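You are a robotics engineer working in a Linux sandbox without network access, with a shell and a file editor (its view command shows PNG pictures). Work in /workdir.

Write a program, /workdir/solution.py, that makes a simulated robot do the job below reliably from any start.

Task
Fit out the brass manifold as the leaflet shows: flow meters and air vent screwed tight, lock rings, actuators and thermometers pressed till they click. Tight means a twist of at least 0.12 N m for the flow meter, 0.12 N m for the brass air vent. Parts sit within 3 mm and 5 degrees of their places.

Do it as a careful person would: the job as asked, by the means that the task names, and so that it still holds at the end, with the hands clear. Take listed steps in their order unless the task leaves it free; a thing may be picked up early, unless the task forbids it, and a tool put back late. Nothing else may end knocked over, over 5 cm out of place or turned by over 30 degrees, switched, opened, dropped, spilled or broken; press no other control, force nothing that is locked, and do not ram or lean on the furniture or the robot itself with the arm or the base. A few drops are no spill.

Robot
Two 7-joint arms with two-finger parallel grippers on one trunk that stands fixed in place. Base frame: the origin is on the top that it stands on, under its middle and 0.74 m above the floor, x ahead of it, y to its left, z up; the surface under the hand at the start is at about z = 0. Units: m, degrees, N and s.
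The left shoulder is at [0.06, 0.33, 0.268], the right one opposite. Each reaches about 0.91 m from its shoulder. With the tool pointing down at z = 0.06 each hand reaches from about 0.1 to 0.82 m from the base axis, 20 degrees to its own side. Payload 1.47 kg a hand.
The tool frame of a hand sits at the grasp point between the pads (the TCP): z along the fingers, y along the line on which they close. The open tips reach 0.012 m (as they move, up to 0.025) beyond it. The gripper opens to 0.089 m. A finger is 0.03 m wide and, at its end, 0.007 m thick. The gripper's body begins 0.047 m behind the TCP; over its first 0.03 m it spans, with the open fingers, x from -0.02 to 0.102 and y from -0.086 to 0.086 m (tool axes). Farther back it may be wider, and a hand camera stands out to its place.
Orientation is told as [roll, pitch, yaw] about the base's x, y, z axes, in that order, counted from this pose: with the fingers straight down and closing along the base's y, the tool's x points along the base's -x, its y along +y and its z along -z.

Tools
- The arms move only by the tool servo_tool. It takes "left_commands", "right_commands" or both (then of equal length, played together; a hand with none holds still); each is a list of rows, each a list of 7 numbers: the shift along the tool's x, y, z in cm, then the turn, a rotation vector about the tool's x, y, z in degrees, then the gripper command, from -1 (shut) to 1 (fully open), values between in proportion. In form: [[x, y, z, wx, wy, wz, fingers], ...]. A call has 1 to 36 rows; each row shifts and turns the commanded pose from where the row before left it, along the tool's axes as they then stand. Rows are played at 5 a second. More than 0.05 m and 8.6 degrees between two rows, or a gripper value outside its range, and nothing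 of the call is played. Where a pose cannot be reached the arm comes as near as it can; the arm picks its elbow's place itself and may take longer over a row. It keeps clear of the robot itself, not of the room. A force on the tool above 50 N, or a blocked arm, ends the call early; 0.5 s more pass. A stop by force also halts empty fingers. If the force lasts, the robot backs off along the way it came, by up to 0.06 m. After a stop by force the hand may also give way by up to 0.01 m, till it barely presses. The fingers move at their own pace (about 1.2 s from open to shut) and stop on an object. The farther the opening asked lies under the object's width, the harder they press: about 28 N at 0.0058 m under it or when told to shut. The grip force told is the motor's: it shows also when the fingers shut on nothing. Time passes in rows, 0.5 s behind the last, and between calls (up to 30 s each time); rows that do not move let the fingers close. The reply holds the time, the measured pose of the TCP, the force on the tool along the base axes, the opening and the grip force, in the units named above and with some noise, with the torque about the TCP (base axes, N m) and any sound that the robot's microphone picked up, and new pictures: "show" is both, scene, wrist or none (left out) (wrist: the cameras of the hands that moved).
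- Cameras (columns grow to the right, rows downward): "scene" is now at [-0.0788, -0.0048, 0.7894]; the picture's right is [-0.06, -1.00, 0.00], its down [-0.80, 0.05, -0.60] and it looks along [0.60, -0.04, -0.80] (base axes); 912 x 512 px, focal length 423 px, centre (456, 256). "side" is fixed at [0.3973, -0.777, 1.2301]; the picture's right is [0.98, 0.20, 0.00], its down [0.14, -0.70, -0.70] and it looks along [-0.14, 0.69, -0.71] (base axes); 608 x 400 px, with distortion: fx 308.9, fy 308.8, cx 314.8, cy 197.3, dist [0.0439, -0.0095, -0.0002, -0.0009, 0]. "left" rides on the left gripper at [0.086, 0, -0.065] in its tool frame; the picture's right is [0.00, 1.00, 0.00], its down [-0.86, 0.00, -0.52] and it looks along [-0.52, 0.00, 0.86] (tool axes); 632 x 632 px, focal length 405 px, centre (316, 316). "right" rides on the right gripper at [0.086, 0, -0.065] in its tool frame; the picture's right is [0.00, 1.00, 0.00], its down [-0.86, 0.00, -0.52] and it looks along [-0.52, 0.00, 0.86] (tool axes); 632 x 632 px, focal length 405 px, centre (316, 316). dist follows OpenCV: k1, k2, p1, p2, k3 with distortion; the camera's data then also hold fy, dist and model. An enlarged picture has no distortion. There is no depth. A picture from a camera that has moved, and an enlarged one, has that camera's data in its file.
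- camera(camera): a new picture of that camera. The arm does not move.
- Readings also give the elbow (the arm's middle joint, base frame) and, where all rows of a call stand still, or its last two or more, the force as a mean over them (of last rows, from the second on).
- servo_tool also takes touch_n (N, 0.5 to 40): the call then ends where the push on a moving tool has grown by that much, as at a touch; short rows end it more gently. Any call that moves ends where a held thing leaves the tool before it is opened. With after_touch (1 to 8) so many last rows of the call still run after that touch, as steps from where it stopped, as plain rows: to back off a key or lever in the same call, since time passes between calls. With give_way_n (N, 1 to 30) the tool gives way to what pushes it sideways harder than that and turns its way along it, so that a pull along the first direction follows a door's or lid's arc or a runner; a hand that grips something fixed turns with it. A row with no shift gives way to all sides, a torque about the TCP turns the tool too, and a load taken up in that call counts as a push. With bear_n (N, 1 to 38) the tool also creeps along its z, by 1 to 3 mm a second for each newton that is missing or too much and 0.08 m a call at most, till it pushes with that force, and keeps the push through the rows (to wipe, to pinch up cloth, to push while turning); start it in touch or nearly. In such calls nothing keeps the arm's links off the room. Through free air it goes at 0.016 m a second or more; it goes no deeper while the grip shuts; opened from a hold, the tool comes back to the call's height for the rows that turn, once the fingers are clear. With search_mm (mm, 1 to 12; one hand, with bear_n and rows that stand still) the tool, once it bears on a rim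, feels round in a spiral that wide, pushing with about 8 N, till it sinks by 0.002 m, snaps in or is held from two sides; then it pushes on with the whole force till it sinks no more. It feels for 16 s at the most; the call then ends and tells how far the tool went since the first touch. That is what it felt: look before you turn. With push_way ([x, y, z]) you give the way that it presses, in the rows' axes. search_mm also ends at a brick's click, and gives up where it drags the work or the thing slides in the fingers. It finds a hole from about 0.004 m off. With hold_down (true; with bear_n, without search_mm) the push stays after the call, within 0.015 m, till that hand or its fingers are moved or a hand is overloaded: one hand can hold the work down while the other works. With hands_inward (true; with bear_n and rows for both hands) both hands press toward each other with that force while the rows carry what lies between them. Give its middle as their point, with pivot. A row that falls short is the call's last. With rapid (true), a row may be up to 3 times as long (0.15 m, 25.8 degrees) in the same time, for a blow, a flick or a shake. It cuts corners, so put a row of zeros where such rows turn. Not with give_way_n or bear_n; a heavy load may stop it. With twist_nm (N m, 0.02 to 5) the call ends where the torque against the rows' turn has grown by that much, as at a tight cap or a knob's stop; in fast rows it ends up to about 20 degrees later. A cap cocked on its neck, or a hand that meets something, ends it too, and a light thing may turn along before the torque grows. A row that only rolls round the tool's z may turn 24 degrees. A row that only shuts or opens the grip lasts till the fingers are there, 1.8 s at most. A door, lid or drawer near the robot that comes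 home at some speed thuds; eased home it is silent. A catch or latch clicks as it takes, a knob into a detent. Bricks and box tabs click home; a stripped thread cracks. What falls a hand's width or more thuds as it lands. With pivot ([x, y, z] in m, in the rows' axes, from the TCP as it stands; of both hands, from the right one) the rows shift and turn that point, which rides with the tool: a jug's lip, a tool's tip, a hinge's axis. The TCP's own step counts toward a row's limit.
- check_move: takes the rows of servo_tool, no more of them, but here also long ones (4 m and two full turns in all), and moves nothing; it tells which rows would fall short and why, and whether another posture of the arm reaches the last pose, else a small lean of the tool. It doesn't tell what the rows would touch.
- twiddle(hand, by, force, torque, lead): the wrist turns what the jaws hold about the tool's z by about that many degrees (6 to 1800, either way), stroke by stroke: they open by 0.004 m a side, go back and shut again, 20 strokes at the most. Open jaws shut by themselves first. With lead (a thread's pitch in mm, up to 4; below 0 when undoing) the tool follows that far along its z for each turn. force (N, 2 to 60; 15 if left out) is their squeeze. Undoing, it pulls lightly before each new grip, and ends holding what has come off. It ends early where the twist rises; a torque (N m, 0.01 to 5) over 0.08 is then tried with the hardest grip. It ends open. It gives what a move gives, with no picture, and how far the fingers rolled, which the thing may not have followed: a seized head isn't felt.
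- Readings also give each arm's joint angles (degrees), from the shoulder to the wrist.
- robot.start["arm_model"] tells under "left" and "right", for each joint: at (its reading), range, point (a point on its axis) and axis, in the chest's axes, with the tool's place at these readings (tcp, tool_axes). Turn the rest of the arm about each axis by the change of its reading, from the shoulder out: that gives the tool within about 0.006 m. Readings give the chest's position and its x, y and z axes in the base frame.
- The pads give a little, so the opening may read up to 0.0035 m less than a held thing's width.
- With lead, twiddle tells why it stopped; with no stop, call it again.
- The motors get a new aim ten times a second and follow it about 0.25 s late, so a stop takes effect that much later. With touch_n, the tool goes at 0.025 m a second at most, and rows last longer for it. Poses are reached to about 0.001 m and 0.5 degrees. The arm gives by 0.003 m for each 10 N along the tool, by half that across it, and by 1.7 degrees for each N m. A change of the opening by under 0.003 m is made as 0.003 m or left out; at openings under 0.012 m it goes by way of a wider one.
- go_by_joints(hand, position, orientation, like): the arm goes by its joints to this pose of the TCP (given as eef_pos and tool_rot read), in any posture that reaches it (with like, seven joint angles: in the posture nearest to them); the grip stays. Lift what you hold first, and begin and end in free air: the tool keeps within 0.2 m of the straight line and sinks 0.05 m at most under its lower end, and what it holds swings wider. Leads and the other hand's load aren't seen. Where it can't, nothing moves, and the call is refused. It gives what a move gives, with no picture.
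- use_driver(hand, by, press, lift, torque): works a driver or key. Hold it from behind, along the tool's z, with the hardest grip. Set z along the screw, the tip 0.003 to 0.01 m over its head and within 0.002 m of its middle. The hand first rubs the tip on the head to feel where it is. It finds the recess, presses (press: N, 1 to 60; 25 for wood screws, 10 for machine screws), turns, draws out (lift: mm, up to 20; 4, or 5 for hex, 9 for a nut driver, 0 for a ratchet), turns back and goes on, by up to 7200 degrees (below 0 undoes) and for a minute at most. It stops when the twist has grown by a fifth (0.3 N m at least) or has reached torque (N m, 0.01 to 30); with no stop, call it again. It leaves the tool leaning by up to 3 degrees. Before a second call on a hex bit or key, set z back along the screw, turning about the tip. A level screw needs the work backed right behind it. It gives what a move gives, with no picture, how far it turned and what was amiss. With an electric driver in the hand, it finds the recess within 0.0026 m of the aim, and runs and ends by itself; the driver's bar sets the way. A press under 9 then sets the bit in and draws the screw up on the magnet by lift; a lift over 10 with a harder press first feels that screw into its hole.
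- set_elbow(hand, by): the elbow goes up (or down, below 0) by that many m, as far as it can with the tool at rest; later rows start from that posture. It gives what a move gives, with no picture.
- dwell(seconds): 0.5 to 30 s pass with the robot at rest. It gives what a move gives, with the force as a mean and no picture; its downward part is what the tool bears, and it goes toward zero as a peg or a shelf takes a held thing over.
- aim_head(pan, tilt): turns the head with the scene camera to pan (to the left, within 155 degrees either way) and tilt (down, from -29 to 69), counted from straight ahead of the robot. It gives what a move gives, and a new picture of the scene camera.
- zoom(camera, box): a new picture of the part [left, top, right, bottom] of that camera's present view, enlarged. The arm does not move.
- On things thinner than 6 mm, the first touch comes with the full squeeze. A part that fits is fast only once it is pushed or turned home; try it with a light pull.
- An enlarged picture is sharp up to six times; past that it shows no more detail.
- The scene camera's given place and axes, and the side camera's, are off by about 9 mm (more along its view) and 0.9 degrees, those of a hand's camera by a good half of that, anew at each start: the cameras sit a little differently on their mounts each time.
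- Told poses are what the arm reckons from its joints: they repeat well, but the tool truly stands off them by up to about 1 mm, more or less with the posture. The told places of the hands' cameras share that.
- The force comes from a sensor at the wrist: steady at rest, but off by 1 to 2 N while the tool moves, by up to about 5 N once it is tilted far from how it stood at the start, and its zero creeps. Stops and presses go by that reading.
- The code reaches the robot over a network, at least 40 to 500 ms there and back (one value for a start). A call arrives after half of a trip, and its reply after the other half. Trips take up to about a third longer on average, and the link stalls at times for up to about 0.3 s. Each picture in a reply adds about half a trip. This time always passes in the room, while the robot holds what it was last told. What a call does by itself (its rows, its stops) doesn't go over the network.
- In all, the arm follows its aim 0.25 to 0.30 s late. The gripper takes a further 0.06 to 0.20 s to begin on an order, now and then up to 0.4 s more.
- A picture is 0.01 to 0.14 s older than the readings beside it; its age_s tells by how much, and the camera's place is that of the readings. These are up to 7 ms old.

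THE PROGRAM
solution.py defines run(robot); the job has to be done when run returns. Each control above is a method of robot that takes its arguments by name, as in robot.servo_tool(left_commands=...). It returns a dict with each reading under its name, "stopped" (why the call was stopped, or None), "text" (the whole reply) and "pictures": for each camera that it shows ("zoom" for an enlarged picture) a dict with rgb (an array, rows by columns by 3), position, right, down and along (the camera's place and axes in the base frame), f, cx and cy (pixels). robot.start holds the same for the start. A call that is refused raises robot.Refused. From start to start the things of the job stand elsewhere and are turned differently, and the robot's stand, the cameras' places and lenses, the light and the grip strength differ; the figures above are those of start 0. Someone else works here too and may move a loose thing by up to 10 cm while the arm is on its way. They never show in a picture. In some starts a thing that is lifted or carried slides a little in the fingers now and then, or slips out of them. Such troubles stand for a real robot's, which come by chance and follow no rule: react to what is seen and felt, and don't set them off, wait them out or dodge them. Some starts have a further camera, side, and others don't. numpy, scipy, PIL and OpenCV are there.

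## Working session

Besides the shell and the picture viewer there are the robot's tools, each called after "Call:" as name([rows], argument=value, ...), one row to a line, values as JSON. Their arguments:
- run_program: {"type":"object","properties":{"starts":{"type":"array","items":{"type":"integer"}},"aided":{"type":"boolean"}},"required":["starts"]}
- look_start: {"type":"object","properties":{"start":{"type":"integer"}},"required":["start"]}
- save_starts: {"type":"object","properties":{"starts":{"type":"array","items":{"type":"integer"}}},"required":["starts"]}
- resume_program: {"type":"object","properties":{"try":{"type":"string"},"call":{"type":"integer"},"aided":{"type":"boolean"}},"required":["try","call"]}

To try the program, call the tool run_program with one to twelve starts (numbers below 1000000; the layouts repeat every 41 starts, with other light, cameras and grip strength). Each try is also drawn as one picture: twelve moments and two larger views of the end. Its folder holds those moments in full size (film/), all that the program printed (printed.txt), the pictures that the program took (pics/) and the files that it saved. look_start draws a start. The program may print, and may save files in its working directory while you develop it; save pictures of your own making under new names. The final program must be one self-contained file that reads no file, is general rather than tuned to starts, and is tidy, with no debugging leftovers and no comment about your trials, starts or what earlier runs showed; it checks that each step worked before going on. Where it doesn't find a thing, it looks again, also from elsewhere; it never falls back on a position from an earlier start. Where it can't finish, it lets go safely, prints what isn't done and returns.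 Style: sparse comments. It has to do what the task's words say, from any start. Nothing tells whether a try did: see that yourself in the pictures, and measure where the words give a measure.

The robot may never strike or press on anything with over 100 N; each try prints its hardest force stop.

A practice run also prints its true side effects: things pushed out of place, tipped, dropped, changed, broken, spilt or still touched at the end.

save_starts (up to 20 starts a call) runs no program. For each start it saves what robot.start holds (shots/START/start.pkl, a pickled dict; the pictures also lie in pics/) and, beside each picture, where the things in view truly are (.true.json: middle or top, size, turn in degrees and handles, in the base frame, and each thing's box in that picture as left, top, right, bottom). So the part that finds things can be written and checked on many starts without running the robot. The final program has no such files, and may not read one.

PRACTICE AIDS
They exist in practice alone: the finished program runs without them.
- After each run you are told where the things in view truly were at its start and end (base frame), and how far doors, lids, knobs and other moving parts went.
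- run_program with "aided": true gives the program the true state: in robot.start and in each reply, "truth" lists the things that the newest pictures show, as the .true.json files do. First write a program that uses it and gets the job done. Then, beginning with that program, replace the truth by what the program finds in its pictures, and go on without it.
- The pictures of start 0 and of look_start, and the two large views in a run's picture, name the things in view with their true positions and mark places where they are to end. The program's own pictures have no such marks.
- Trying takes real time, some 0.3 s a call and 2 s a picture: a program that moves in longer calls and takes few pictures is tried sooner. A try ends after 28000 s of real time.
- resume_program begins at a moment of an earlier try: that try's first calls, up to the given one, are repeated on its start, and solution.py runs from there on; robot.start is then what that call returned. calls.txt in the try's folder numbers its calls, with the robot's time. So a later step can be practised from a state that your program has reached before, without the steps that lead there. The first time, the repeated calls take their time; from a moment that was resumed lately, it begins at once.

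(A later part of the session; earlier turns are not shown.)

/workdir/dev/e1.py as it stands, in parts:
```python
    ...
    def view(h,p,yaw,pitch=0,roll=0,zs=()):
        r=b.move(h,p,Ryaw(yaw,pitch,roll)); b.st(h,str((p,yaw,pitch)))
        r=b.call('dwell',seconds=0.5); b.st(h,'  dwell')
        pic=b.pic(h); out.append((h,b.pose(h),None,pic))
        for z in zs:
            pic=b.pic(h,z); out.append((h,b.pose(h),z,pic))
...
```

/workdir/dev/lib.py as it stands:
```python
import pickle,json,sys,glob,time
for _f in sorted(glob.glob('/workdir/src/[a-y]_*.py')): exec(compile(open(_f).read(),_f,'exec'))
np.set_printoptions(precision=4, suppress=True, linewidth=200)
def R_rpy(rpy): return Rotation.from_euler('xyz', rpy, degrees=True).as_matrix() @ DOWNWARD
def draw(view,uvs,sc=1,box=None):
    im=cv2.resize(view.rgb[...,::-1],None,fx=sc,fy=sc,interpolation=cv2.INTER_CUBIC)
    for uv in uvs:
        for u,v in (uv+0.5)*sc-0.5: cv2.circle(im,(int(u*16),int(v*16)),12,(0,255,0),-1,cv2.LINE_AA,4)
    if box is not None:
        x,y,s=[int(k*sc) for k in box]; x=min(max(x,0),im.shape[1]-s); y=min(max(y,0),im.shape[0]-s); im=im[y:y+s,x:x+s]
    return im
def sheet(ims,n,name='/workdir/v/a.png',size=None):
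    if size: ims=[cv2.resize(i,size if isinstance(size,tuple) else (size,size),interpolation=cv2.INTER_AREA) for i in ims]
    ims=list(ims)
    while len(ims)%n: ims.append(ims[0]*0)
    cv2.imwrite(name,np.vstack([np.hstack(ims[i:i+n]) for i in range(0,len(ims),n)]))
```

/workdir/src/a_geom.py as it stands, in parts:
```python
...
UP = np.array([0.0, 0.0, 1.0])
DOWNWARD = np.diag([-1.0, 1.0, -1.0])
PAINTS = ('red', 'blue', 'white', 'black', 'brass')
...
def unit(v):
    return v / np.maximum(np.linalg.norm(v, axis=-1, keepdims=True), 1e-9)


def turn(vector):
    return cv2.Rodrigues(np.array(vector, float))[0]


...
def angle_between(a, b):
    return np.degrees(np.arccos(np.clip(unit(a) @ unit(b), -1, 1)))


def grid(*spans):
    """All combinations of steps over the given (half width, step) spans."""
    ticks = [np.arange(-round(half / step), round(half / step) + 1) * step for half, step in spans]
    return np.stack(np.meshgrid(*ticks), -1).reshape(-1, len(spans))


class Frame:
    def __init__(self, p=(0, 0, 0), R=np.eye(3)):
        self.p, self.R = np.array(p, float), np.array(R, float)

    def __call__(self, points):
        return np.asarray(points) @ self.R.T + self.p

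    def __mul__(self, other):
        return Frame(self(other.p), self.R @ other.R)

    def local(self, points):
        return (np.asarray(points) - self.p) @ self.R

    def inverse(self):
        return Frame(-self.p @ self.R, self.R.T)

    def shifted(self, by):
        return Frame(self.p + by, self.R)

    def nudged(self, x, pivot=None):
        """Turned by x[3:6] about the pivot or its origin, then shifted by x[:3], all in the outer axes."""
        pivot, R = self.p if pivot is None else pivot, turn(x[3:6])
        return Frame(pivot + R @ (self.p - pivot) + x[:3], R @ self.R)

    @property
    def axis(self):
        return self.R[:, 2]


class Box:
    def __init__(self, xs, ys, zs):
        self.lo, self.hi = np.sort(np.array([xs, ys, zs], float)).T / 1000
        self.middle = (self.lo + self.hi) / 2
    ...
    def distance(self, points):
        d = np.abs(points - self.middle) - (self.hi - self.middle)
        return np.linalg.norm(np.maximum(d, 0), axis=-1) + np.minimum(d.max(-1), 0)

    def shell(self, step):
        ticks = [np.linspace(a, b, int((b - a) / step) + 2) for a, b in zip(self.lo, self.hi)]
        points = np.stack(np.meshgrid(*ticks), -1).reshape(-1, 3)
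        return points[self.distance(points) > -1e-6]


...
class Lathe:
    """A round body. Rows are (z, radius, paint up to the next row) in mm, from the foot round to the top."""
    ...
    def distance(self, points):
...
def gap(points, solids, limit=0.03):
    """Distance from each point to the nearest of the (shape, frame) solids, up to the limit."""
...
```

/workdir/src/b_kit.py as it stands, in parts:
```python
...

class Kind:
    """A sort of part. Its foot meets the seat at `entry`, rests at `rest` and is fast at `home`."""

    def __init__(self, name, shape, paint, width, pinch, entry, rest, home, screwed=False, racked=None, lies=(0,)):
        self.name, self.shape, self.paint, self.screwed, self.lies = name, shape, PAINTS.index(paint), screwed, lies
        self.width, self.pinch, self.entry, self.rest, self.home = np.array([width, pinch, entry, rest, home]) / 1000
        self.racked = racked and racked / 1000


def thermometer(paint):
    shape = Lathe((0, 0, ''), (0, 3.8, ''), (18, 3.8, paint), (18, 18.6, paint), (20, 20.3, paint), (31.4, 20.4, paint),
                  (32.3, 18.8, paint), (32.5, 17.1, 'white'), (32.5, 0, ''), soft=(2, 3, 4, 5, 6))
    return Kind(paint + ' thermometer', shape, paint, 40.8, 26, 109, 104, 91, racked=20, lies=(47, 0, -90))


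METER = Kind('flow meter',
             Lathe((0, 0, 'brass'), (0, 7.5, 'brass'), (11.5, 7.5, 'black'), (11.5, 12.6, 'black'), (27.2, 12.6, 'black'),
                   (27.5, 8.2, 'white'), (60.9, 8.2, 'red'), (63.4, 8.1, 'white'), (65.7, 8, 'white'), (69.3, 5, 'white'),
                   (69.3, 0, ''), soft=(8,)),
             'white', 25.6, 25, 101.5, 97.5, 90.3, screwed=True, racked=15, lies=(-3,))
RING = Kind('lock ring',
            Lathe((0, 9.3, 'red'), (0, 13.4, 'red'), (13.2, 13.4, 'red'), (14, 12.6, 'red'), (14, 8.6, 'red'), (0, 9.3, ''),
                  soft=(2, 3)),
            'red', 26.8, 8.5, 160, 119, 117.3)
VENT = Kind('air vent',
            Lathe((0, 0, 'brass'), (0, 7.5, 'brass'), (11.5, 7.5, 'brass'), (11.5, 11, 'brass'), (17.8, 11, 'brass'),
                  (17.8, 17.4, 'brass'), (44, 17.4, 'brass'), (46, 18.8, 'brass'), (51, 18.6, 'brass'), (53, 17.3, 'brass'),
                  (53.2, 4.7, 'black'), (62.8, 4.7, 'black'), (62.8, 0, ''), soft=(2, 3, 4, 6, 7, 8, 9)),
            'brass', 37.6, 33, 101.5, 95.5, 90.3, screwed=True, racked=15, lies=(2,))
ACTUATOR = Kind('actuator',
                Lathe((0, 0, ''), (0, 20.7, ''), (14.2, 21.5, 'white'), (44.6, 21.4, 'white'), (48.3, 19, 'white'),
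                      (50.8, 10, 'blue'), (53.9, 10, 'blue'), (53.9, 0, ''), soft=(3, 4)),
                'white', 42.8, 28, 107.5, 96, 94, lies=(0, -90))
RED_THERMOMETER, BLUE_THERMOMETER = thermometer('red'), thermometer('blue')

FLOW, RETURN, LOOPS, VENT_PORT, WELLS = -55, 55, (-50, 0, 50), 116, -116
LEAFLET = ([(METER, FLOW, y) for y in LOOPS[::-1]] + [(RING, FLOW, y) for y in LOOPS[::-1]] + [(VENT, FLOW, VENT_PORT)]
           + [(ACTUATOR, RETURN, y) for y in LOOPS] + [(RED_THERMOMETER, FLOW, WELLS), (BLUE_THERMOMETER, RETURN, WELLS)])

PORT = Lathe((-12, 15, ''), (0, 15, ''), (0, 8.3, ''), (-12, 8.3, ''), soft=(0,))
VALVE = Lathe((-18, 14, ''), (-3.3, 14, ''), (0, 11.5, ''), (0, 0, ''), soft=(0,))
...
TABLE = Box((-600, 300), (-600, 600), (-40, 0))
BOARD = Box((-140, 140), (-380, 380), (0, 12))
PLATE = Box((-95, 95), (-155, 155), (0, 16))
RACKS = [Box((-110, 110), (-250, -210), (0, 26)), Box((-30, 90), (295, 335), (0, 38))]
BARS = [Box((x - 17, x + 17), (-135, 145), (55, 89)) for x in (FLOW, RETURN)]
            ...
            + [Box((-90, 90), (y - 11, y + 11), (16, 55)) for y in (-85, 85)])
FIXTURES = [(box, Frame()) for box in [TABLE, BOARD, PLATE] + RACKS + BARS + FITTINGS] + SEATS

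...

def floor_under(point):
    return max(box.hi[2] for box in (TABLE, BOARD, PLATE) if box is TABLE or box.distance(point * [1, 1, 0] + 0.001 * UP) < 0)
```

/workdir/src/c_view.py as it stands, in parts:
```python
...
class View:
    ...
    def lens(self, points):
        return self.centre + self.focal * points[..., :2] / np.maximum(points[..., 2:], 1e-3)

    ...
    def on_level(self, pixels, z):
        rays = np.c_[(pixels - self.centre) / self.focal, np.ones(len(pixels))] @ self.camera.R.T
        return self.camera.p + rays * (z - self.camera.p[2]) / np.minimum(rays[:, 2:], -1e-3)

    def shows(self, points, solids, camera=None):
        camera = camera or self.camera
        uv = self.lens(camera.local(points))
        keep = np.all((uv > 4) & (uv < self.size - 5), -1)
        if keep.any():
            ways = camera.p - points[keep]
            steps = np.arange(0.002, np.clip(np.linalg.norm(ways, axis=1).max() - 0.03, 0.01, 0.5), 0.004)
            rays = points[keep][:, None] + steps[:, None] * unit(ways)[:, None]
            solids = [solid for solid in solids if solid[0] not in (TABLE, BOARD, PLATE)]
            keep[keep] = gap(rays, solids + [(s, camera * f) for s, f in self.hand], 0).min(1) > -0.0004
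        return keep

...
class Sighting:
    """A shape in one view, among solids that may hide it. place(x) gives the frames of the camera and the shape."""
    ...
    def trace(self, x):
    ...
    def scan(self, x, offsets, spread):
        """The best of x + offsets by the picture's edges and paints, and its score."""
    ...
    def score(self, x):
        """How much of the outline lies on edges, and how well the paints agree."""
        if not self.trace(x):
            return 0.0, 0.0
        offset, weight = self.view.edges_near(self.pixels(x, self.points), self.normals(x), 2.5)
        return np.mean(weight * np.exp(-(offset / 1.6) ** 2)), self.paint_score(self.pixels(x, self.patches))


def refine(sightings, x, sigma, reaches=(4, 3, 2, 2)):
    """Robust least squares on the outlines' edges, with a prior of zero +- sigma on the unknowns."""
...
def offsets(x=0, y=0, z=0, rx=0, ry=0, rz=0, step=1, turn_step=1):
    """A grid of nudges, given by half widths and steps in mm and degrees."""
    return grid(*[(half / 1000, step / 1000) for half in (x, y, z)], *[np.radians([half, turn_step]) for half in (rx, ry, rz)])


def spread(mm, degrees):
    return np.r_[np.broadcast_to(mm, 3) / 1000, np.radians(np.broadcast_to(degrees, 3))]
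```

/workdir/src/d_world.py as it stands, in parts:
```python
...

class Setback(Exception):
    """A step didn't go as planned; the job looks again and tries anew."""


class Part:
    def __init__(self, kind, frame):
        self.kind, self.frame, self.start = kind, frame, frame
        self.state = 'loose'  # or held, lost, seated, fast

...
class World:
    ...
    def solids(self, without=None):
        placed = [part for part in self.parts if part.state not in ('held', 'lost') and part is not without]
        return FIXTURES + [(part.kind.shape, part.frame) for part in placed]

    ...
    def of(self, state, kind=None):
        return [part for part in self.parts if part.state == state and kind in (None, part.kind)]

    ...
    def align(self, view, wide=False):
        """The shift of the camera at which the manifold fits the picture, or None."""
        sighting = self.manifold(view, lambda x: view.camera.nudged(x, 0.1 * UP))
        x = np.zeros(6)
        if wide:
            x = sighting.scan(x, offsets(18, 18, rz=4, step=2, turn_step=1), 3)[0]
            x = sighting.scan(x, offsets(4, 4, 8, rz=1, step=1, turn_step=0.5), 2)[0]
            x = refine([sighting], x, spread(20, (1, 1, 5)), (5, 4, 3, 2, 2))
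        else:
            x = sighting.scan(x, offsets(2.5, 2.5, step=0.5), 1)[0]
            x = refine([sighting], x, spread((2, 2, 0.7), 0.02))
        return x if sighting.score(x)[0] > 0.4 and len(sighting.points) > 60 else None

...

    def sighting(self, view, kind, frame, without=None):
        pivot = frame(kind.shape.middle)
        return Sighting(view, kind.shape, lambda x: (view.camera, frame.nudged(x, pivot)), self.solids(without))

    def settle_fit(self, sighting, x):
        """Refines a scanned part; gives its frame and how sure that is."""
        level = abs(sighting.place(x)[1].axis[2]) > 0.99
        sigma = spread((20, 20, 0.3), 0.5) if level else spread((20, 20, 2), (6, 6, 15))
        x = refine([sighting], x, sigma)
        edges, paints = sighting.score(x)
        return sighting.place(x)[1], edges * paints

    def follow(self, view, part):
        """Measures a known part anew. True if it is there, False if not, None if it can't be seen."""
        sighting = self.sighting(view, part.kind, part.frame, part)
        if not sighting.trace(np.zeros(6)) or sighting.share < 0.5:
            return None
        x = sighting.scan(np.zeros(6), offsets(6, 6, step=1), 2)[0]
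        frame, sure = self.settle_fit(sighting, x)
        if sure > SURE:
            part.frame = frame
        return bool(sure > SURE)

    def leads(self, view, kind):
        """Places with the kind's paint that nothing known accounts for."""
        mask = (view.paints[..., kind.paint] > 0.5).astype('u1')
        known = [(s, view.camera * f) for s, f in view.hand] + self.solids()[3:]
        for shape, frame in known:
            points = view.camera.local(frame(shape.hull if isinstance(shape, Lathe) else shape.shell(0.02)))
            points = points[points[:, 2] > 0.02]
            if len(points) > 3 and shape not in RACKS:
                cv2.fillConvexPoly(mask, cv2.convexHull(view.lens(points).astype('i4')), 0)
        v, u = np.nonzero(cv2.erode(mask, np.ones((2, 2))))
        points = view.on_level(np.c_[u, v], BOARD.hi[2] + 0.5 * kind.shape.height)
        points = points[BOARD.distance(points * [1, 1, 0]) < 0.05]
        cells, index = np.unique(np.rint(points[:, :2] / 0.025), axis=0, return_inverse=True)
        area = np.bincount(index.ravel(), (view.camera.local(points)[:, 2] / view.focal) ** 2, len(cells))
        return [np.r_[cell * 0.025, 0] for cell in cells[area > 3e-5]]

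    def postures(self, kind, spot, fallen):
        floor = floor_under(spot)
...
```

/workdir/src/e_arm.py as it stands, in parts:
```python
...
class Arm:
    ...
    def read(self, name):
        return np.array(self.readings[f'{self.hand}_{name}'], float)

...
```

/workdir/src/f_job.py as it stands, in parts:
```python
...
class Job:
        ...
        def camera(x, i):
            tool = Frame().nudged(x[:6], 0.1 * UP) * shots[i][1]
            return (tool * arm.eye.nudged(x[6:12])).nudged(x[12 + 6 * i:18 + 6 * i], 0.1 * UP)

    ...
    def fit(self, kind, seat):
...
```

```bash
cd /workdir && sed -n 8,16p runs/009_start5/printed.txt | cut -c1-260; echo; sed -n 3,9p runs/009_start6/printed.txt | cut -c1-260; echo; sed -n 20,32p runs/007_start0/printed.txt | cut -c1-260; grep -h -A3 -B3 "snap" runs/010_start32/log.txt | sed -E 's/q \[[^]]*\]//' | cut -c1-150 | tail -42
```

```text
141.2 white actuator [ -0.  -0. -19.] 0 w0.0429 | [ -0.   0. -18.] 0 w0.0429 | [ -0.   0. -18.] 0 w0.0429 | [ -1.   0. -19.] 0 w0.0429 | [ -1.  -1. -18.] 0 w0.0429
157.3 white actuator [  1.  -0. -19.] 0 w0.0429 | [  0.  -0. -19.] 0 w0.0429 | [  1.   0. -18.] 0 w0.0429 | [  1.   0. -19.] 0 w0.0429 | [  1.  -0. -18.] 0 w0.0429
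STOPPED stopped in row 3 (left hand): the held thing left the tool; the commanded pose is now the measured one
lost left t 165.1 p [0.4747, 0.224, 0.1106] r [0.1, 0.2, -180.0] F [0.2, -0.1, 0.2] M [0.03, 0.0, -0.01] w 0.016 gf 1.5 q [-2.8, 2.3, 17.1, 135.6, -0.9, 42.0, 14.9]
    {'name': 'white actuator', 'centre': [0.461, 0.215, 0.039], 'size': [0.043, 0.043, 0.054], 'yaw': 87.0, 'tilt': 0, 'foot_top_z': [0.012, 0.066]} None
166.9 white actuator [-13.  -6. -24.] 0 w0.0623 | [-14.  -9. -72.] 0 w0.016
183.9 red thermometer [  0.  -1. -28.] 0 w0.0407 | [  0.  -1. -28.] 0 w0.0407 | [  0.   0. -28.] 0 w0.0407 | [  1.   1. -28.] 1 w0.0407 | [  0.  -1. -28.] 2 w0.0407
201.2 blue thermometer [  1.   0. -29.] 0 w0.0407 | [  1.  -0. -29.] 0 w0.0407 | [  1.  -0. -29.] 0 w0.0407 | [  1.  -0. -28.] 0 w0.0407 | [  0.   0. -29.] 3 w0.0407
real 287.3031930923462

52.7 flow meter [ 0.  1. -5.] 0 w0.0257 | [-0.  1. -5.] 1 w0.0257 | [-0.  1. -6.] 1 w0.0257 | [-0.  1. -6.] 1 w0.0257 | [ 0.  1. -6.] 1 w0.0257
69.0 red lock ring [ -0.   0. -20.] 0 w0.0269 | [ -0.   0. -20.] 1 w0.0269 | [ -1.  -0. -19.] 0 w0.0269 | [ -0.   1. -19.] 0 w0.0269 | [ -0.   0. -19.] 0 w0.0269
STOPPED stopped in row 5 (right hand): the held thing left the tool; the commanded pose is now the measured one
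lost right t 76.8 p [0.4849, -0.3049, 0.1174] r [0.0, 0.0, 179.9] F [0.2, 0.3, -0.4] M [-0.05, 0.07, 0.0] w 0.0 gf 17.3 q [-3.7, 1.1, 7.1, 135.6, -0.1, 43.3, 3.6]
    {'name': 'red lock ring', 'centre': [0.484, -0.304, 0.019], 'size': [0.027, 0.027, 0.014], 'yaw': 116.0, 'tilt': 0, 'foot_top_z': [0.012, 0.026]} None
78.5 red lock ring [ -0.   1. -20.] 0 w0.0269 | [ -1.   1. -98.] 0 w0.0
93.2 red lock ring [ 64.   1. -20.] 0 w0.0 | [  64.    2. -160.] 0 w0.0 | [  64. -152. -159.] 0 w0.0 | [ -64.   -2. -160.] 0 w0.0 | [ 64.   1. -23.] 0 w0.0

down right t 93.0 p [0.4991, -0.2299, 0.0542] r [0.2, -0.2, 179.9] F [0.4, -0.1, -0.1] M [0.01, 0.06, 0.0] w 0.0399 gf 0.0 q [10.9, 13.4, 1.9, 132.4, -1.0, 34.4, 13.8]
meter gripped right t 94.5 p [0.4998, -0.2297, 0.0543] r [0.2, -0.2, -179.6] F [0.7, -0.4, -0.1] M [0.04, 0.11, 0.0] w 0.0258 gf 28.2 q [10.8, 13.5, 2.0, 132.3, -1.1, 34.5, 13.3]
lift right t 98.3 p [0.4995, -0.2294, 0.0942] r [-0.3, -0.1, 179.9] F [0.4, -0.4, -0.7] M [0.05, 0.06, 0.0] w 0.0258 gf 27.8 q [10.5, 8.1, 2.3, 131.3, 0.0, 40.6, 12.9]
back right t 116.2 p [0.499, -0.2305, 0.0547] r [-0.2, 0.0, 179.9] F [0.4, -0.3, -0.4] M [0.04, 0.06, 0.0] w 0.0258 gf 28.1 q [5.1, 13.2, 7.5, 132.8, -2.7, 34.1, 14.7]
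down right t 125.2 p [0.3801, -0.2302, 0.0689] r [-0.1, -0.2, -179.7] F [0.4, 0.3, 0.0] M [-0.04, 0.07, 0.01] w 0.0517 gf 0.0 q [6.6, -7.7, 11.0, 155.7, 3.2, 32.2, 14.6]
vent gripped right t 127.3 p [0.3801, -0.2301, 0.0691] r [-0.1, -0.2, -179.7] F [0.5, 0.4, 0.2] M [-0.01, 0.09, 0.0] w 0.0376 gf 27.7 q [6.7, -7.8, 11.0, 155.7, 3.2, 32.2, 14.6]
STOPPED stopped in row 4 (right hand): the held thing left the tool; the commanded pose is now the measured one
lift right t 130.5 p [0.3796, -0.2304, 0.1085] r [-0.1, -0.2, 179.8] F [0.5, 0.0, -0.5] M [0.0, 0.08, -0.01] w 0.0053 gf 1.0 q [7.0, -14.7, 10.5, 153.8, 4.4, 40.9, 14.2]
back right t 148.7 p [0.3802, -0.2301, 0.0693] r [-0.3, 0.0, -179.9] F [0.1, 0.3, -0.1] M [-0.04, 0.02, 0.0] w 0.0 gf 22.9 q [-5.2, -8.5, 23.4, 155.8, 6.8, 32.1, 12.1]
down right t 158.5 p [0.4852, -0.3052, 0.0381] r [0.3, -0.2, -180.0] F [0.1, 0.4, -0.2] M [-0.05, 0.02, 0.0] w 0.041 gf 0.0 q [-10.5, 12.5, 13.5, 137.9, -6.3, 30.3, 8.1]
ring gripped right t 160.0 p [0.4852, -0.3051, 0.0382] r [0.3, -0.2, -180.0] F [0.4, 0.2, -0.4] M [-0.02, 0.06, -0.01] w 0.027 gf 28.1 q [-10.5, 12.5, 13.5, 137.9, -6.3, 30.3, 8.1]
lift right t 163.1 p [0.4841, -0.3046, 0.0795] r [-0.2, 0.0, -180.0] F [0.3, 0.1, -0.2] M [-0.02, 0.05, 0.0] w 0.027 gf 27.9 q [-11.3, 6.0, 14.6, 137.5, -2.3, 36.7, 5.0]
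back right t 183.0 p [0.4857, -0.3057, 0.0387] r [-0.3, 0.2, -179.9] F [0.3, 0.3, -0.2] M [-0.05, 0.06, 0.0] w 0.027 gf 27.8 q [-22.1, 13.2, 24.4, 138.1, -10.2, 30.0, 10.5]
 638.5   l servo 2  p [-57.4 -46.  146.2] F [ 2.8 -5.7  3.5] M-0.03 w26.5  true-believed [-0.4 -0.1  0.8] tilt 0
 639.5   l servo 2  p [-57.4 -46.1 146.2] F [ 2.2 -1.6  3.9] M-0.04 w26.5  true-believed [-0.3 -0.1  0.9] tilt 0
--
 833.2   l servo 3 {'touch_n': 12} p [ 55.4 -50.7 142.1] F [-1.6  3.3 19.4] M-0.01 w42.8  true-believed [-0.3  0.1  0.3] tilt 0
 834.4   l servo 3 {'touch_n': 12} p [ 55.4 -50.8 142. ] F [-2.6  4.6 22.8] M-0.01 w42.8  true-believed [-0.5  0.2  0.4] tilt 0
 835.6   l servo 3 {'touch_n': 12} p [ 54.8 -50.2 141. ] F [-3.5  6.3 26.2] M-0.02 w42.8  true-believed [0.3 0.2 0.4] tilt 0
 835.6      >>  snap 
 836.6   l servo 2  p [ 54.7 -50.1 141. ] F [ 5.  -6.1  5.7] M0.00 w42.8  true-believed [0.4 0.2 0.4] tilt 0
 837.6   l servo 2  p [ 54.7 -50.1 141. ] F [ 3.8 -5.2  3.6] M0.02 w42.8  true-believed [0.4 0.2 0.4] tilt 0
 838.5   l servo 2  p [ 54.8 -50.2 141. ] F [ 2.2 -2.6  2. ] M0.01 w42.8  true-believed [0.5 0.2 0.4] tilt 0
--
 895.2   l servo 3 {'touch_n': 12} p [ 54.1   3.5 141.5] F [-2.   2.4 18.5] M-0.03 w42.3  true-believed [ 0.3 -0.2  0.7] tilt 0
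 896.4   l servo 3 {'touch_n': 12} p [ 54.2   3.4 141.3] F [-4.2  4.3 24.1] M-0.03 w42.3  true-believed [ 0.1 -0.2  0.9] tilt 0
 897.5   l servo 3 {'touch_n': 12} p [ 53.7   4.1 140.4] F [-3.2  4.1 26.6] M-0.03 w42.3  true-believed [-0.1 -0.3  0.7] tilt 0
 897.5      >>  snap 
 898.5   l servo 2  p [ 53.7   4.1 140.5] F [ 7.7 -7.2  5. ] M-0.07 w42.3  true-believed [-0.1 -0.3  0.6] tilt 0
 899.5   l servo 2  p [ 53.7   4.1 140.5] F [ 3.7 -4.   4.3] M-0.02 w42.3  true-believed [-0.1 -0.3  0.7] tilt 0
 900.5   l servo 2  p [ 53.7   3.9 140.5] F [ 1.8 -0.5  3.3] M-0.04 w42.3  true-believed [-0.1 -0.3  0.7] tilt 0
--
 960.5   l servo 3 {'touch_n': 12} p [ 55.6  49.1 141.8] F [-1.7  3.2 11.9] M0.00 w42.8  true-believed [0.7 0.2 0.7] tilt 0
 961.7   l servo 3 {'touch_n': 12} p [ 55.6  49.  141.8] F [-2.5  3.  15.4] M0.00 w42.8  true-believed [0.5 0.3 0.7] tilt 0
 962.8   l servo 3 {'touch_n': 12} p [ 55.1  49.4 140.7] F [-2.9  4.  19.2] M0.01 w42.8  true-believed [0.2 0.4 0.8] tilt 0
 962.8      >>  snap 
 963.8   l servo 2  p [ 55.1  49.4 140.7] F [ 4.1 -3.5  3.3] M0.02 w42.8  true-believed [0.1 0.4 0.8] tilt 0
 964.8   l servo 2  p [ 55.1  49.4 140.7] F [ 4.2 -2.1  2. ] M-0.01 w42.8  true-believed [0.1 0.4 0.8] tilt 0
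 965.8   l servo 2  p [ 55.1  49.4 140.7] F [ 2.5 -0.8  1.3] M0.00 w42.8  true-believed [0.2 0.4 0.8] tilt 0
--
1026.5   l servo 3 {'touch_n': 12} p [ -55.1 -115.4  138.6] F [-1.3  5.2 19.2] M-0.01 w40.7  true-believed [ 0.1  0.6 -0.5] tilt 0
1027.7   l servo 3 {'touch_n': 12} p [ -55.3 -115.5  137.7] F [-1.7  5.3 23. ] M-0.02 w40.7  true-believed [-0.  -0.2  0.4] tilt 0
1028.9   l servo 3 {'touch_n': 12} p [ -55.4 -114.9  134. ] F [ 0.6  0.5 19.7] M-0.02 w40.7  true-believed [0.4 0.6 0.1] tilt 0
1028.9      >>  snap 
1029.9   l servo 2  p [ -55.5 -114.9  134. ] F [ 3.5 -5.2  5.6] M-0.03 w40.7  true-believed [0.5 0.6 0.1] tilt 0
1030.8   l servo 2  p [ -55.5 -114.9  134.1] F [ 2.4 -4.9  3. ] M-0.01 w40.7  true-believed [0.5 0.6 0. ] tilt 0
1031.8   l servo 2  p [ -55.5 -115.   134.1] F [ 1.8 -1.5  3.4] M-0.03 w40.7  true-believed [0.6 0.6 0. ] tilt 0
--
1097.2   l servo 3 {'touch_n': 12} p [  54.7 -115.3  138.8] F [-2.1  4.1 17.8] M-0.01 w40.7  true-believed [-0.3  0.6  0.5] tilt 1
1098.4   l servo 3 {'touch_n': 12} p [  54.8 -115.4  138.2] F [-1.6  4.3 21.3] M-0.01 w40.7  true-believed [ 0.5 -0.4  0.1] tilt 0
1099.6   l servo 3 {'touch_n': 12} p [  54.7 -115.6  134.2] F [-0.4  1.4 18.8] M0.00 w40.7  true-believed [ 0.3 -0.2  0.1] tilt 0
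1099.6      >>  snap 
1100.5   l servo 2  p [  54.6 -115.5  134.2] F [ 3.7 -4.8  6.5] M0.00 w40.7  true-believed [ 0.4 -0.2  0.1] tilt 0
1101.5   l servo 2  p [  54.7 -115.6  134.2] F [ 2.4 -2.8  3.7] M0.00 w40.7  true-believed [ 0.4 -0.2  0.1] tilt 0
1102.5   l servo 2  p [  54.7 -115.6  134.2] F [ 2.  -1.3  3.2] M-0.01 w40.7  true-believed [ 0.4 -0.2  0.1] tilt 0
```

```bash
cd /workdir && cp -r src src_v1 && python3 - <<'E'
s=open('src/b_kit.py').read()
a=s.index('class Kind:'); b=s.index('FLOW, RETURN, LOOPS')
new='''class Kind:
    """A sort of part. Heights on it are counted from its foot."""

    def __init__(self, name, shape, paint, clarity, grip, seat, crown=None, racked=None, lies=(0,)):
        self.name, self.shape, self.paint = name, shape, PAINTS.index(paint)
        self.clarity = clarity  # the score of a good match in a picture
        self.width, self.pinch, *self.band = np.array(grip) / 1000
        self.entry, self.rest, self.home = np.array(seat) / 1000  # the foot meets the seat, rests in it, is fast
        self.screwed = crown is None
        self.crown = crown and np.array(crown) / 1000  # opening and height at which finger tips press it down
        self.racked = racked and racked / 1000
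        self.lies = lies  # rise of its axis, in degrees, once it has fallen over


def thermometer(paint):
    shape = Lathe((0, 0, ''), (0, 3.8, ''), (18, 3.8, paint), (18, 18.6, paint), (20, 20.3, paint), (31.4, 20.4, paint),
                  (32.3, 18.8, paint), (32.5, 17.1, 'white'), (32.5, 0, ''), soft=(2, 3, 4, 5, 6))
    return Kind(paint + ' thermometer', shape, paint, 0.82, grip=(40.8, 26, 20, 31.4), seat=(109, 104, 91), crown=(26, 32.5),
                racked=20, lies=(47, 0, -90))


METER = Kind('flow meter',
             Lathe((0, 0, 'brass'), (0, 7.5, 'brass'), (11.5, 7.5, 'black'), (11.5, 12.6, 'black'), (27.2, 12.6, 'black'),
                   (27.5, 8.2, 'white'), (60.9, 8.2, 'red'), (63.4, 8.1, 'white'), (65.7, 8, 'white'), (69.3, 5, 'white'),
                   (69.3, 0, ''), soft=(8,)),
             'white', 0.62, grip=(25.6, 25, 11.5, 27.2), seat=(101.5, 97.5, 90.3), racked=15, lies=(-3,))
RING = Kind('lock ring',
            Lathe((0, 9.3, 'red'), (0, 13.4, 'red'), (13.2, 13.4, 'red'), (14, 12.6, 'red'), (14, 8.6, 'red'), (0, 9.3, ''),
                  soft=(2, 3)),
            'red', 0.76, grip=(26.8, 8.5, 0, 13.2), seat=(160, 119, 117.3), crown=(18, 14))
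VENT = Kind('air vent',
            Lathe((0, 0, 'brass'), (0, 7.5, 'brass'), (11.5, 7.5, 'brass'), (11.5, 11, 'brass'), (17.8, 11, 'brass'),
                  (17.8, 17.4, 'brass'), (44, 17.4, 'brass'), (46, 18.8, 'brass'), (51, 18.6, 'brass'), (53, 17.3, 'brass'),
                  (53.2, 4.7, 'black'), (62.8, 4.7, 'black'), (62.8, 0, ''), soft=(2, 3, 4, 6, 7, 8, 9)),
            'brass', 0.55, grip=(37.6, 33, 18, 51), seat=(101.5, 95.5, 90.3), racked=15, lies=(2,))
ACTUATOR = Kind('actuator',
                Lathe((0, 0, ''), (0, 20.7, ''), (14.2, 21.5, 'white'), (44.6, 21.4, 'white'), (48.3, 19, 'white'),
                      (50.8, 10, 'blue'), (53.9, 10, 'blue'), (53.9, 0, ''), soft=(3, 4)),
                'white', 0.77, grip=(42.8, 28, 14, 44.6), seat=(107.5, 96, 94), crown=(24, 50.5), lies=(0, -90))
RED_THERMOMETER, BLUE_THERMOMETER = thermometer('red'), thermometer('blue')
KINDS = (METER, RING, VENT, ACTUATOR, RED_THERMOMETER, BLUE_THERMOMETER)

'''
s=s[:a]+new+s[b:]
s=s[:s.index('def floor_under')]+'''def floor_under(point):
    return max(box.hi[2] for box in (TABLE, BOARD, PLATE) if box is TABLE or box.distance(point * [1, 1, 0] + 0.001 * UP) < 0)


def resting(kind, spot, rise=90, heading=0):
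    """A part on the floor with its middle over the spot; its axis rises and heads by so many degrees."""
    R = turn(UP * np.radians(heading)) @ turn([0, np.radians(90 - rise), 0])
    lowest = (kind.shape.hull @ R.T)[:, 2].min()
    return Frame((spot - R @ kind.shape.middle) * [1, 1, 0] + UP * (floor_under(spot) - lowest), R)


'''
open('src/b_kit.py','w').write(s)

s=open('src/a_geom.py').read()
s=s.replace('''def grid(*spans):''','''def swing_onto(a, b):
    """The least turn that takes direction a to direction b."""
    return turn(unit(np.cross(a, b)) * np.radians(angle_between(a, b)))


def grid(*spans):''')
s=s.replace('''    @property
    def axis(self):
        return self.R[:, 2]
''','''    @property
    def axis(self):
        return self.R[:, 2]

    @property
    def tilt(self):
        return angle_between(self.axis, UP)
''')
open('src/a_geom.py','w').write(s)

s=open('src/d_world.py').read()
a=s.index('    def sighting(self')
s=s[:a]+'''    def sighting(self, view, kind, frame, without=None):
        pivot = frame(kind.shape.middle)
        return Sighting(view, kind.shape, lambda x: (view.camera, frame.nudged(x, pivot)), self.solids(without))

    def match(self, kind, sighting, x, sigma=None):
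        """Refines a scanned part; gives its frame and how sure that is, 1 for a good match."""
        if sigma is None:
            frame = sighting.place(x)[1]
            standing = frame.tilt < 3 and min(abs(frame.p[2] - z) for z in (floor_under(frame.p), kind.racked or 0)) < 0.002
            sigma = spread((20, 20, 0.3), 0.3) if standing else spread((20, 20, 3), (6, 6, 15))
        x = refine([sighting], x, sigma)
        edges, paints = sighting.score(x)
        return sighting.place(x)[1], edges * paints / kind.clarity

    def follow(self, view, part):
        """Measures a known part anew. True if it is there, False if not, None if it can't be seen."""
        sighting = self.sighting(view, part.kind, part.frame, part)
        if not sighting.trace(STILL) or sighting.share < 0.5:
            return None
        frame, sure = self.match(part.kind, sighting, sighting.scan(STILL, offsets(6, 6, step=1), 2)[0])
        if sure > STILL_THERE:
            part.frame = frame
        return bool(sure > STILL_THERE)

    def in_seat(self, view, part, seat):
        """The part's frame if it shows in the seat, however deep or cocked, else None."""
        kind, fits = part.kind, []
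        for z in np.linspace(kind.home, min(kind.entry, kind.rest + 0.006), 4):
            sighting = self.sighting(view, kind, Frame(np.r_[seat.p[:2], z]), part)
            x = sighting.scan(STILL, offsets(1, 1, 3, step=0.5), 2)[0]
            fits.append(self.match(kind, sighting, x, spread((0.3, 0.3, 5), (0.7, 0.7, 0.1))))
        if max(sure for _, sure in fits) < FOUND:
            for lean in offsets(rx=15, ry=15, turn_step=7.5):
                sighting = self.sighting(view, kind, seat.nudged(lean), part)
                x = sighting.scan(STILL, offsets(2, 2, 4, 3, 3, turn_step=3), 2)[0]
                fits.append(self.match(kind, sighting, x, spread((1, 1, 5), (4, 4, 0.1))))
        frame, sure = max(fits, key=lambda fit: fit[1])
        return frame if sure > STILL_THERE and np.linalg.norm((frame.p - seat.p)[:2]) < 0.005 else None

    def leads(self, view, kind):
        """Places with the kind's paint that nothing known accounts for."""
        mask = (view.paints[..., kind.paint] > 0.5).astype('u1')
        for shape, frame in [(s, view.camera * f) for s, f in view.hand] + self.solids():
            if shape not in GROUND + RACKS:
                points = view.camera.local(frame(shape.hull if isinstance(shape, Lathe) else shape.shell(0.02)))
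                points = points[points[:, 2] > 0.02]
                if len(points) > 3:
                    cv2.fillConvexPoly(mask, cv2.convexHull(view.lens(points).astype('i4')), 0)
        v, u = np.nonzero(cv2.erode(mask, np.ones((2, 2))))
        points = view.on_level(np.c_[u, v], BOARD.hi[2] + 0.5 * kind.shape.height)
        points = points[BOARD.distance(points * [1, 1, 0]) < 0.05]
        cells, index = np.unique(np.rint(points[:, :2] / 0.025), axis=0, return_inverse=True)
        area = np.bincount(index.ravel(), (view.camera.local(points)[:, 2] / view.focal) ** 2, len(cells))
        return [np.r_[cell * 0.025, 0] for cell in cells[area > 3e-5]]

    def postures(self, kind, spot, fallen):
        if fallen:
            return [resting(kind, spot, rise, heading) for rise in kind.lies for heading in range(0, 360, 15 if rise > -90 else 360)]
        racked = kind.racked and min(rack.distance(spot) for rack in RACKS) < 0.02
        return [resting(kind, spot)] + ([Frame(spot + UP * kind.racked)] if racked else [])

    def search(self, view, kind, fallen):
        """The surest frame at which a part of the kind that isn't yet known shows, or None."""
        tries = []
        for spot in self.leads(view, kind):
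            for frame in self.postures(kind, spot, fallen):
                sighting = self.sighting(view, kind, frame)
                tries.append((*sighting.scan(STILL, offsets(20, 20, step=2.5), 3), sighting))
        fits, others = [], [solid for solid in self.solids() if solid[0] not in GROUND + RACKS]
        for x, _, sighting in sorted(tries, key=lambda t: -t[1])[:10]:
            frame, sure = self.match(kind, sighting, sighting.scan(x, offsets(4, 4, rz=9 * fallen, turn_step=3), 2)[0])
            if sure > FOUND and sighting.share > 0.5 and gap(frame(kind.shape.middle)[None], others)[0] > 0.005:
                fits.append((sure, frame))
        return max(fits, key=lambda fit: fit[0])[1] if fits else None

    def missing(self, kind):
        return sum(step[0] is kind for step in LEAFLET) > sum(part.kind is kind and part.state != 'lost' for part in self.parts)

    def update(self, view, kinds=(), fallen=False):
        """Follows the loose parts, then looks for those that are lost or, of the given kinds, not yet seen."""
        for part in self.of('loose'):
            if self.follow(view, part) is False:
                part.state = 'lost'
        for lying, kind in itertools.product((False, True)[:1 + fallen], KINDS):
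            while self.missing(kind) and (kind in kinds or self.of('lost', kind)):
                frame = self.search(view, kind, lying)
                if frame is None:
                    break
                lost = sorted(self.of('lost', kind), key=lambda part: np.linalg.norm(part.frame.p - frame.p))
                if lost:
                    lost[0].frame, lost[0].state = frame, 'loose'
                else:
                    self.parts.append(Part(kind, frame))


'''
s=s.replace('''class Setback(Exception):''','''FOUND, STILL_THERE = 0.6, 0.5


class Setback(Exception):''')
s=s.replace("self.kind, self.frame, self.start = kind, frame, frame","self.kind, self.frame = kind, frame")
s=s.replace("        x = np.zeros(6)\n        if wide:\n            x = sighting.scan(x,","        if wide:\n            x = sighting.scan(STILL,").replace("x = sighting.scan(x, offsets(2.5, 2.5, step=0.5), 1)[0]","x = sighting.scan(STILL, offsets(2.5, 2.5, step=0.5), 1)[0]")
open('src/d_world.py','w').write(s)

s=open('src/b_kit.py').read()
s=s.replace("RACKS = [","GROUND = [TABLE, BOARD, PLATE]\nRACKS = [").replace("[TABLE, BOARD, PLATE] + RACKS","GROUND + RACKS").replace("for box in (TABLE, BOARD, PLATE) if","for box in GROUND if")
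open('src/b_kit.py','w').write(s)
s=open('src/c_view.py').read()
s=s.replace("not in (TABLE, BOARD, PLATE)","not in GROUND")
open('src/c_view.py','w').write(s)
s=open('src/a_geom.py').read()
s=s.replace("DOWNWARD =","STILL = np.zeros(6)\nDOWNWARD =")
open('src/a_geom.py','w').write(s)
E
cat dev/p1.py; grep -n "thermometer" -A32 runs/010_start32/log.txt | sed -E 's/q \[[^]]*\]//' | cut -c1-140 | sed -n '/== insert/,/snap/p' | tail -24
```

```text
exec(open('/workdir/dev/lib.py').read())
class Rb: pass
rb=Rb(); rb.start=pickle.load(open('/workdir/shots/0/start.pkl','rb'))
HOME=[(METER,x,-230,15) for x in(-30,30,90)]+[(RING,x,-305,12) for x in(-50,15,80)]+[(VENT,-90,-230,15)]+[(ACTUATOR,x,225,12) for x in(-75,5,85)]+[(RED_THERMOMETER,70,315,20),(BLUE_THERMOMETER,-10,315,20)]
def sw(arm,t): return np.degrees(wrap(bearing(np.cross(t.R[:, 1], -UP)) - bearing(t.p - arm.shoulder)))
if __name__=='__main__':
  for kit in (Frame([.47,0,0]),Frame([.57,0,0]),Frame([.67,0,0]),Frame([.474,.262,0],turn(UP*np.pi/4))):
    j=Job(rb); print(kit.p)
    for a in j.arms: a.kit=kit
    print('  vant',[[(v is not None) and 1 for v in (j.vantage(a,np.array([0,-.02,.1]),h,s,l) for s,l,h in((0, 30, 0.24), (95, 0, 0.21), (0, 0, 0.2), (-95, 0, 0.21)))] for a in j.arms])
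    j.world.parts=[Part(k,at(*p)) for k,*p in HOME]
    for part,(k,x,y) in zip(j.world.parts,LEAFLET):
        t=time.time(); seat=at(x,y,1000*k.rest); r=j.plan(part,seat)
        if r:
            s=r[0].stance(seat,r[1],k.width+.006,part)
            print('  ',k.name,r[0].hand,'lean %.0f'%angle_between(r[1].axis,-UP),(r[1].p*1000).round(),round(r[2]-k.width,3),'swing %.0f %.0f cost %.1f'%(sw(r[0],r[3]),sw(r[0],s[1]),s[0]),'%.1fs'%(time.time()-t))
        else: print('  ',k.name,None,time.time()-t)
        part.frame=at(x,y,1000*k.home); part.state='fast'
704-1067.4   l servo 1  p [-10.8 316.4  83.5] F [0.4 0.8 0.2] M-0.01 w54.5  
705-1067.4 VIEW 75 ['g', 'pick', 'aim_at']
706-1068.9   l servo 4 {'touch_n': 6} p [-10.2 315.4  63.8] F [0.4 0.8 0.3] M-0.01 w54.5  
707-1069.7   l servo 1  p [-10.2 315.3  64.1] F [0.4 0.8 0.4] M-0.01 w54.5  
708-1069.7 VIEW 76 ['g', 'pick', 'aim_at']
709-1070.6   l servo 1 {'touch_n': 10} p [-10.  315.2  64.1] F [0.4 1.  0.3] M-0.01 w54.5  
710-1071.3   l servo 1 {'touch_n': 10} p [-11.2 314.5  64. ] F [0.4 0.6 0.4] M-0.01 w54.5  
711-1072.1   l servo 1 {'touch_n': 10} p [-10.9 315.7  63.8] F [0.3 0.8 0. ] M-0.01 w54.5  
712-1074.0   l servo 1  p [-10.9 314.8  63.6] F [0.5 0.8 0.4] M-0.01 w40.7  
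713-1075.0   l servo 2  p [-10.8 314.8  78.4] F [ 0.4  0.7 -0.3] M-0.02 w40.7  true-believed [-0.4  0.   0.1] tilt 0
714-1076.8   l servo 6  p [-11.1 314.4 218.4] F [ 0.5  0.8 -0.3] M-0.01 w40.7  true-believed [-0.3  0.4  0.1] tilt 0
715-1076.8 == insert ['left', array([  55., -116.,  104.])]
716-1080.0   l servo 13  p [  53.5 -116.7  215.9] F [0.6 0.5 0.1] M0.00 w40.7  true-believed [-0.2  0.4 -0. ] tilt 1
717-1080.8   l servo 1  p [  53.  -116.   215.7] F [ 0.6  0.8 -0.1] M-0.01 w40.7  true-believed [-0.3  0.3  0.2] tilt 0
718-1080.8 VIEW 77 ['g', 'insert', 'bring']
719-1080.8 == hold foot [-0.2 -0.   0.2] turn [ 0.  -0.1  0. ]
720-1080.8 == align 0.4s (array([-0.1, -0.3,  0.3]), array([-0.,  0., -0.]))
721-1084.4   l servo 12 {'touch_n': 6} p [  54.7 -115.9  157.3] F [0.4 0.8 0.1] M-0.01 w40.7  true-believed [ 0.6 -0.1  0. ] tilt 0
722-1085.2   l servo 1 {'touch_n': 10} p [  54.6 -115.8  157.2] F [0.3 0.7 0. ] M-0.01 w40.7  true-believed [ 0.7 -0.1  0.1] tilt 0
723-1085.9   l servo 1 {'touch_n': 10} p [  54.5 -116.   156. ] F [0.5 0.8 0. ] M-0.01 w40.7  true-believed [ 0.8 -0.1  0.3] tilt 0
724-1086.7   l servo 1 {'touch_n': 10} p [  55.6 -115.8  156.9] F [0.3 0.8 0. ] M-0.02 w40.7  true-believed [-0.1 -0.   0.4] tilt 1
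725-1089.0   l servo 7 {'touch_n': 4} p [  54.8 -115.8  146.9] F [0.5 0.9 0.1] M-0.01 w40.7  true-believed [-0.4  0.8  0.4] tilt 0
726-1089.0      >> stopped in row 7 (left hand): the force on the tool changed by as much as was asked; the commanded pose now li  
727-1089.0 == press ['left', '']
```

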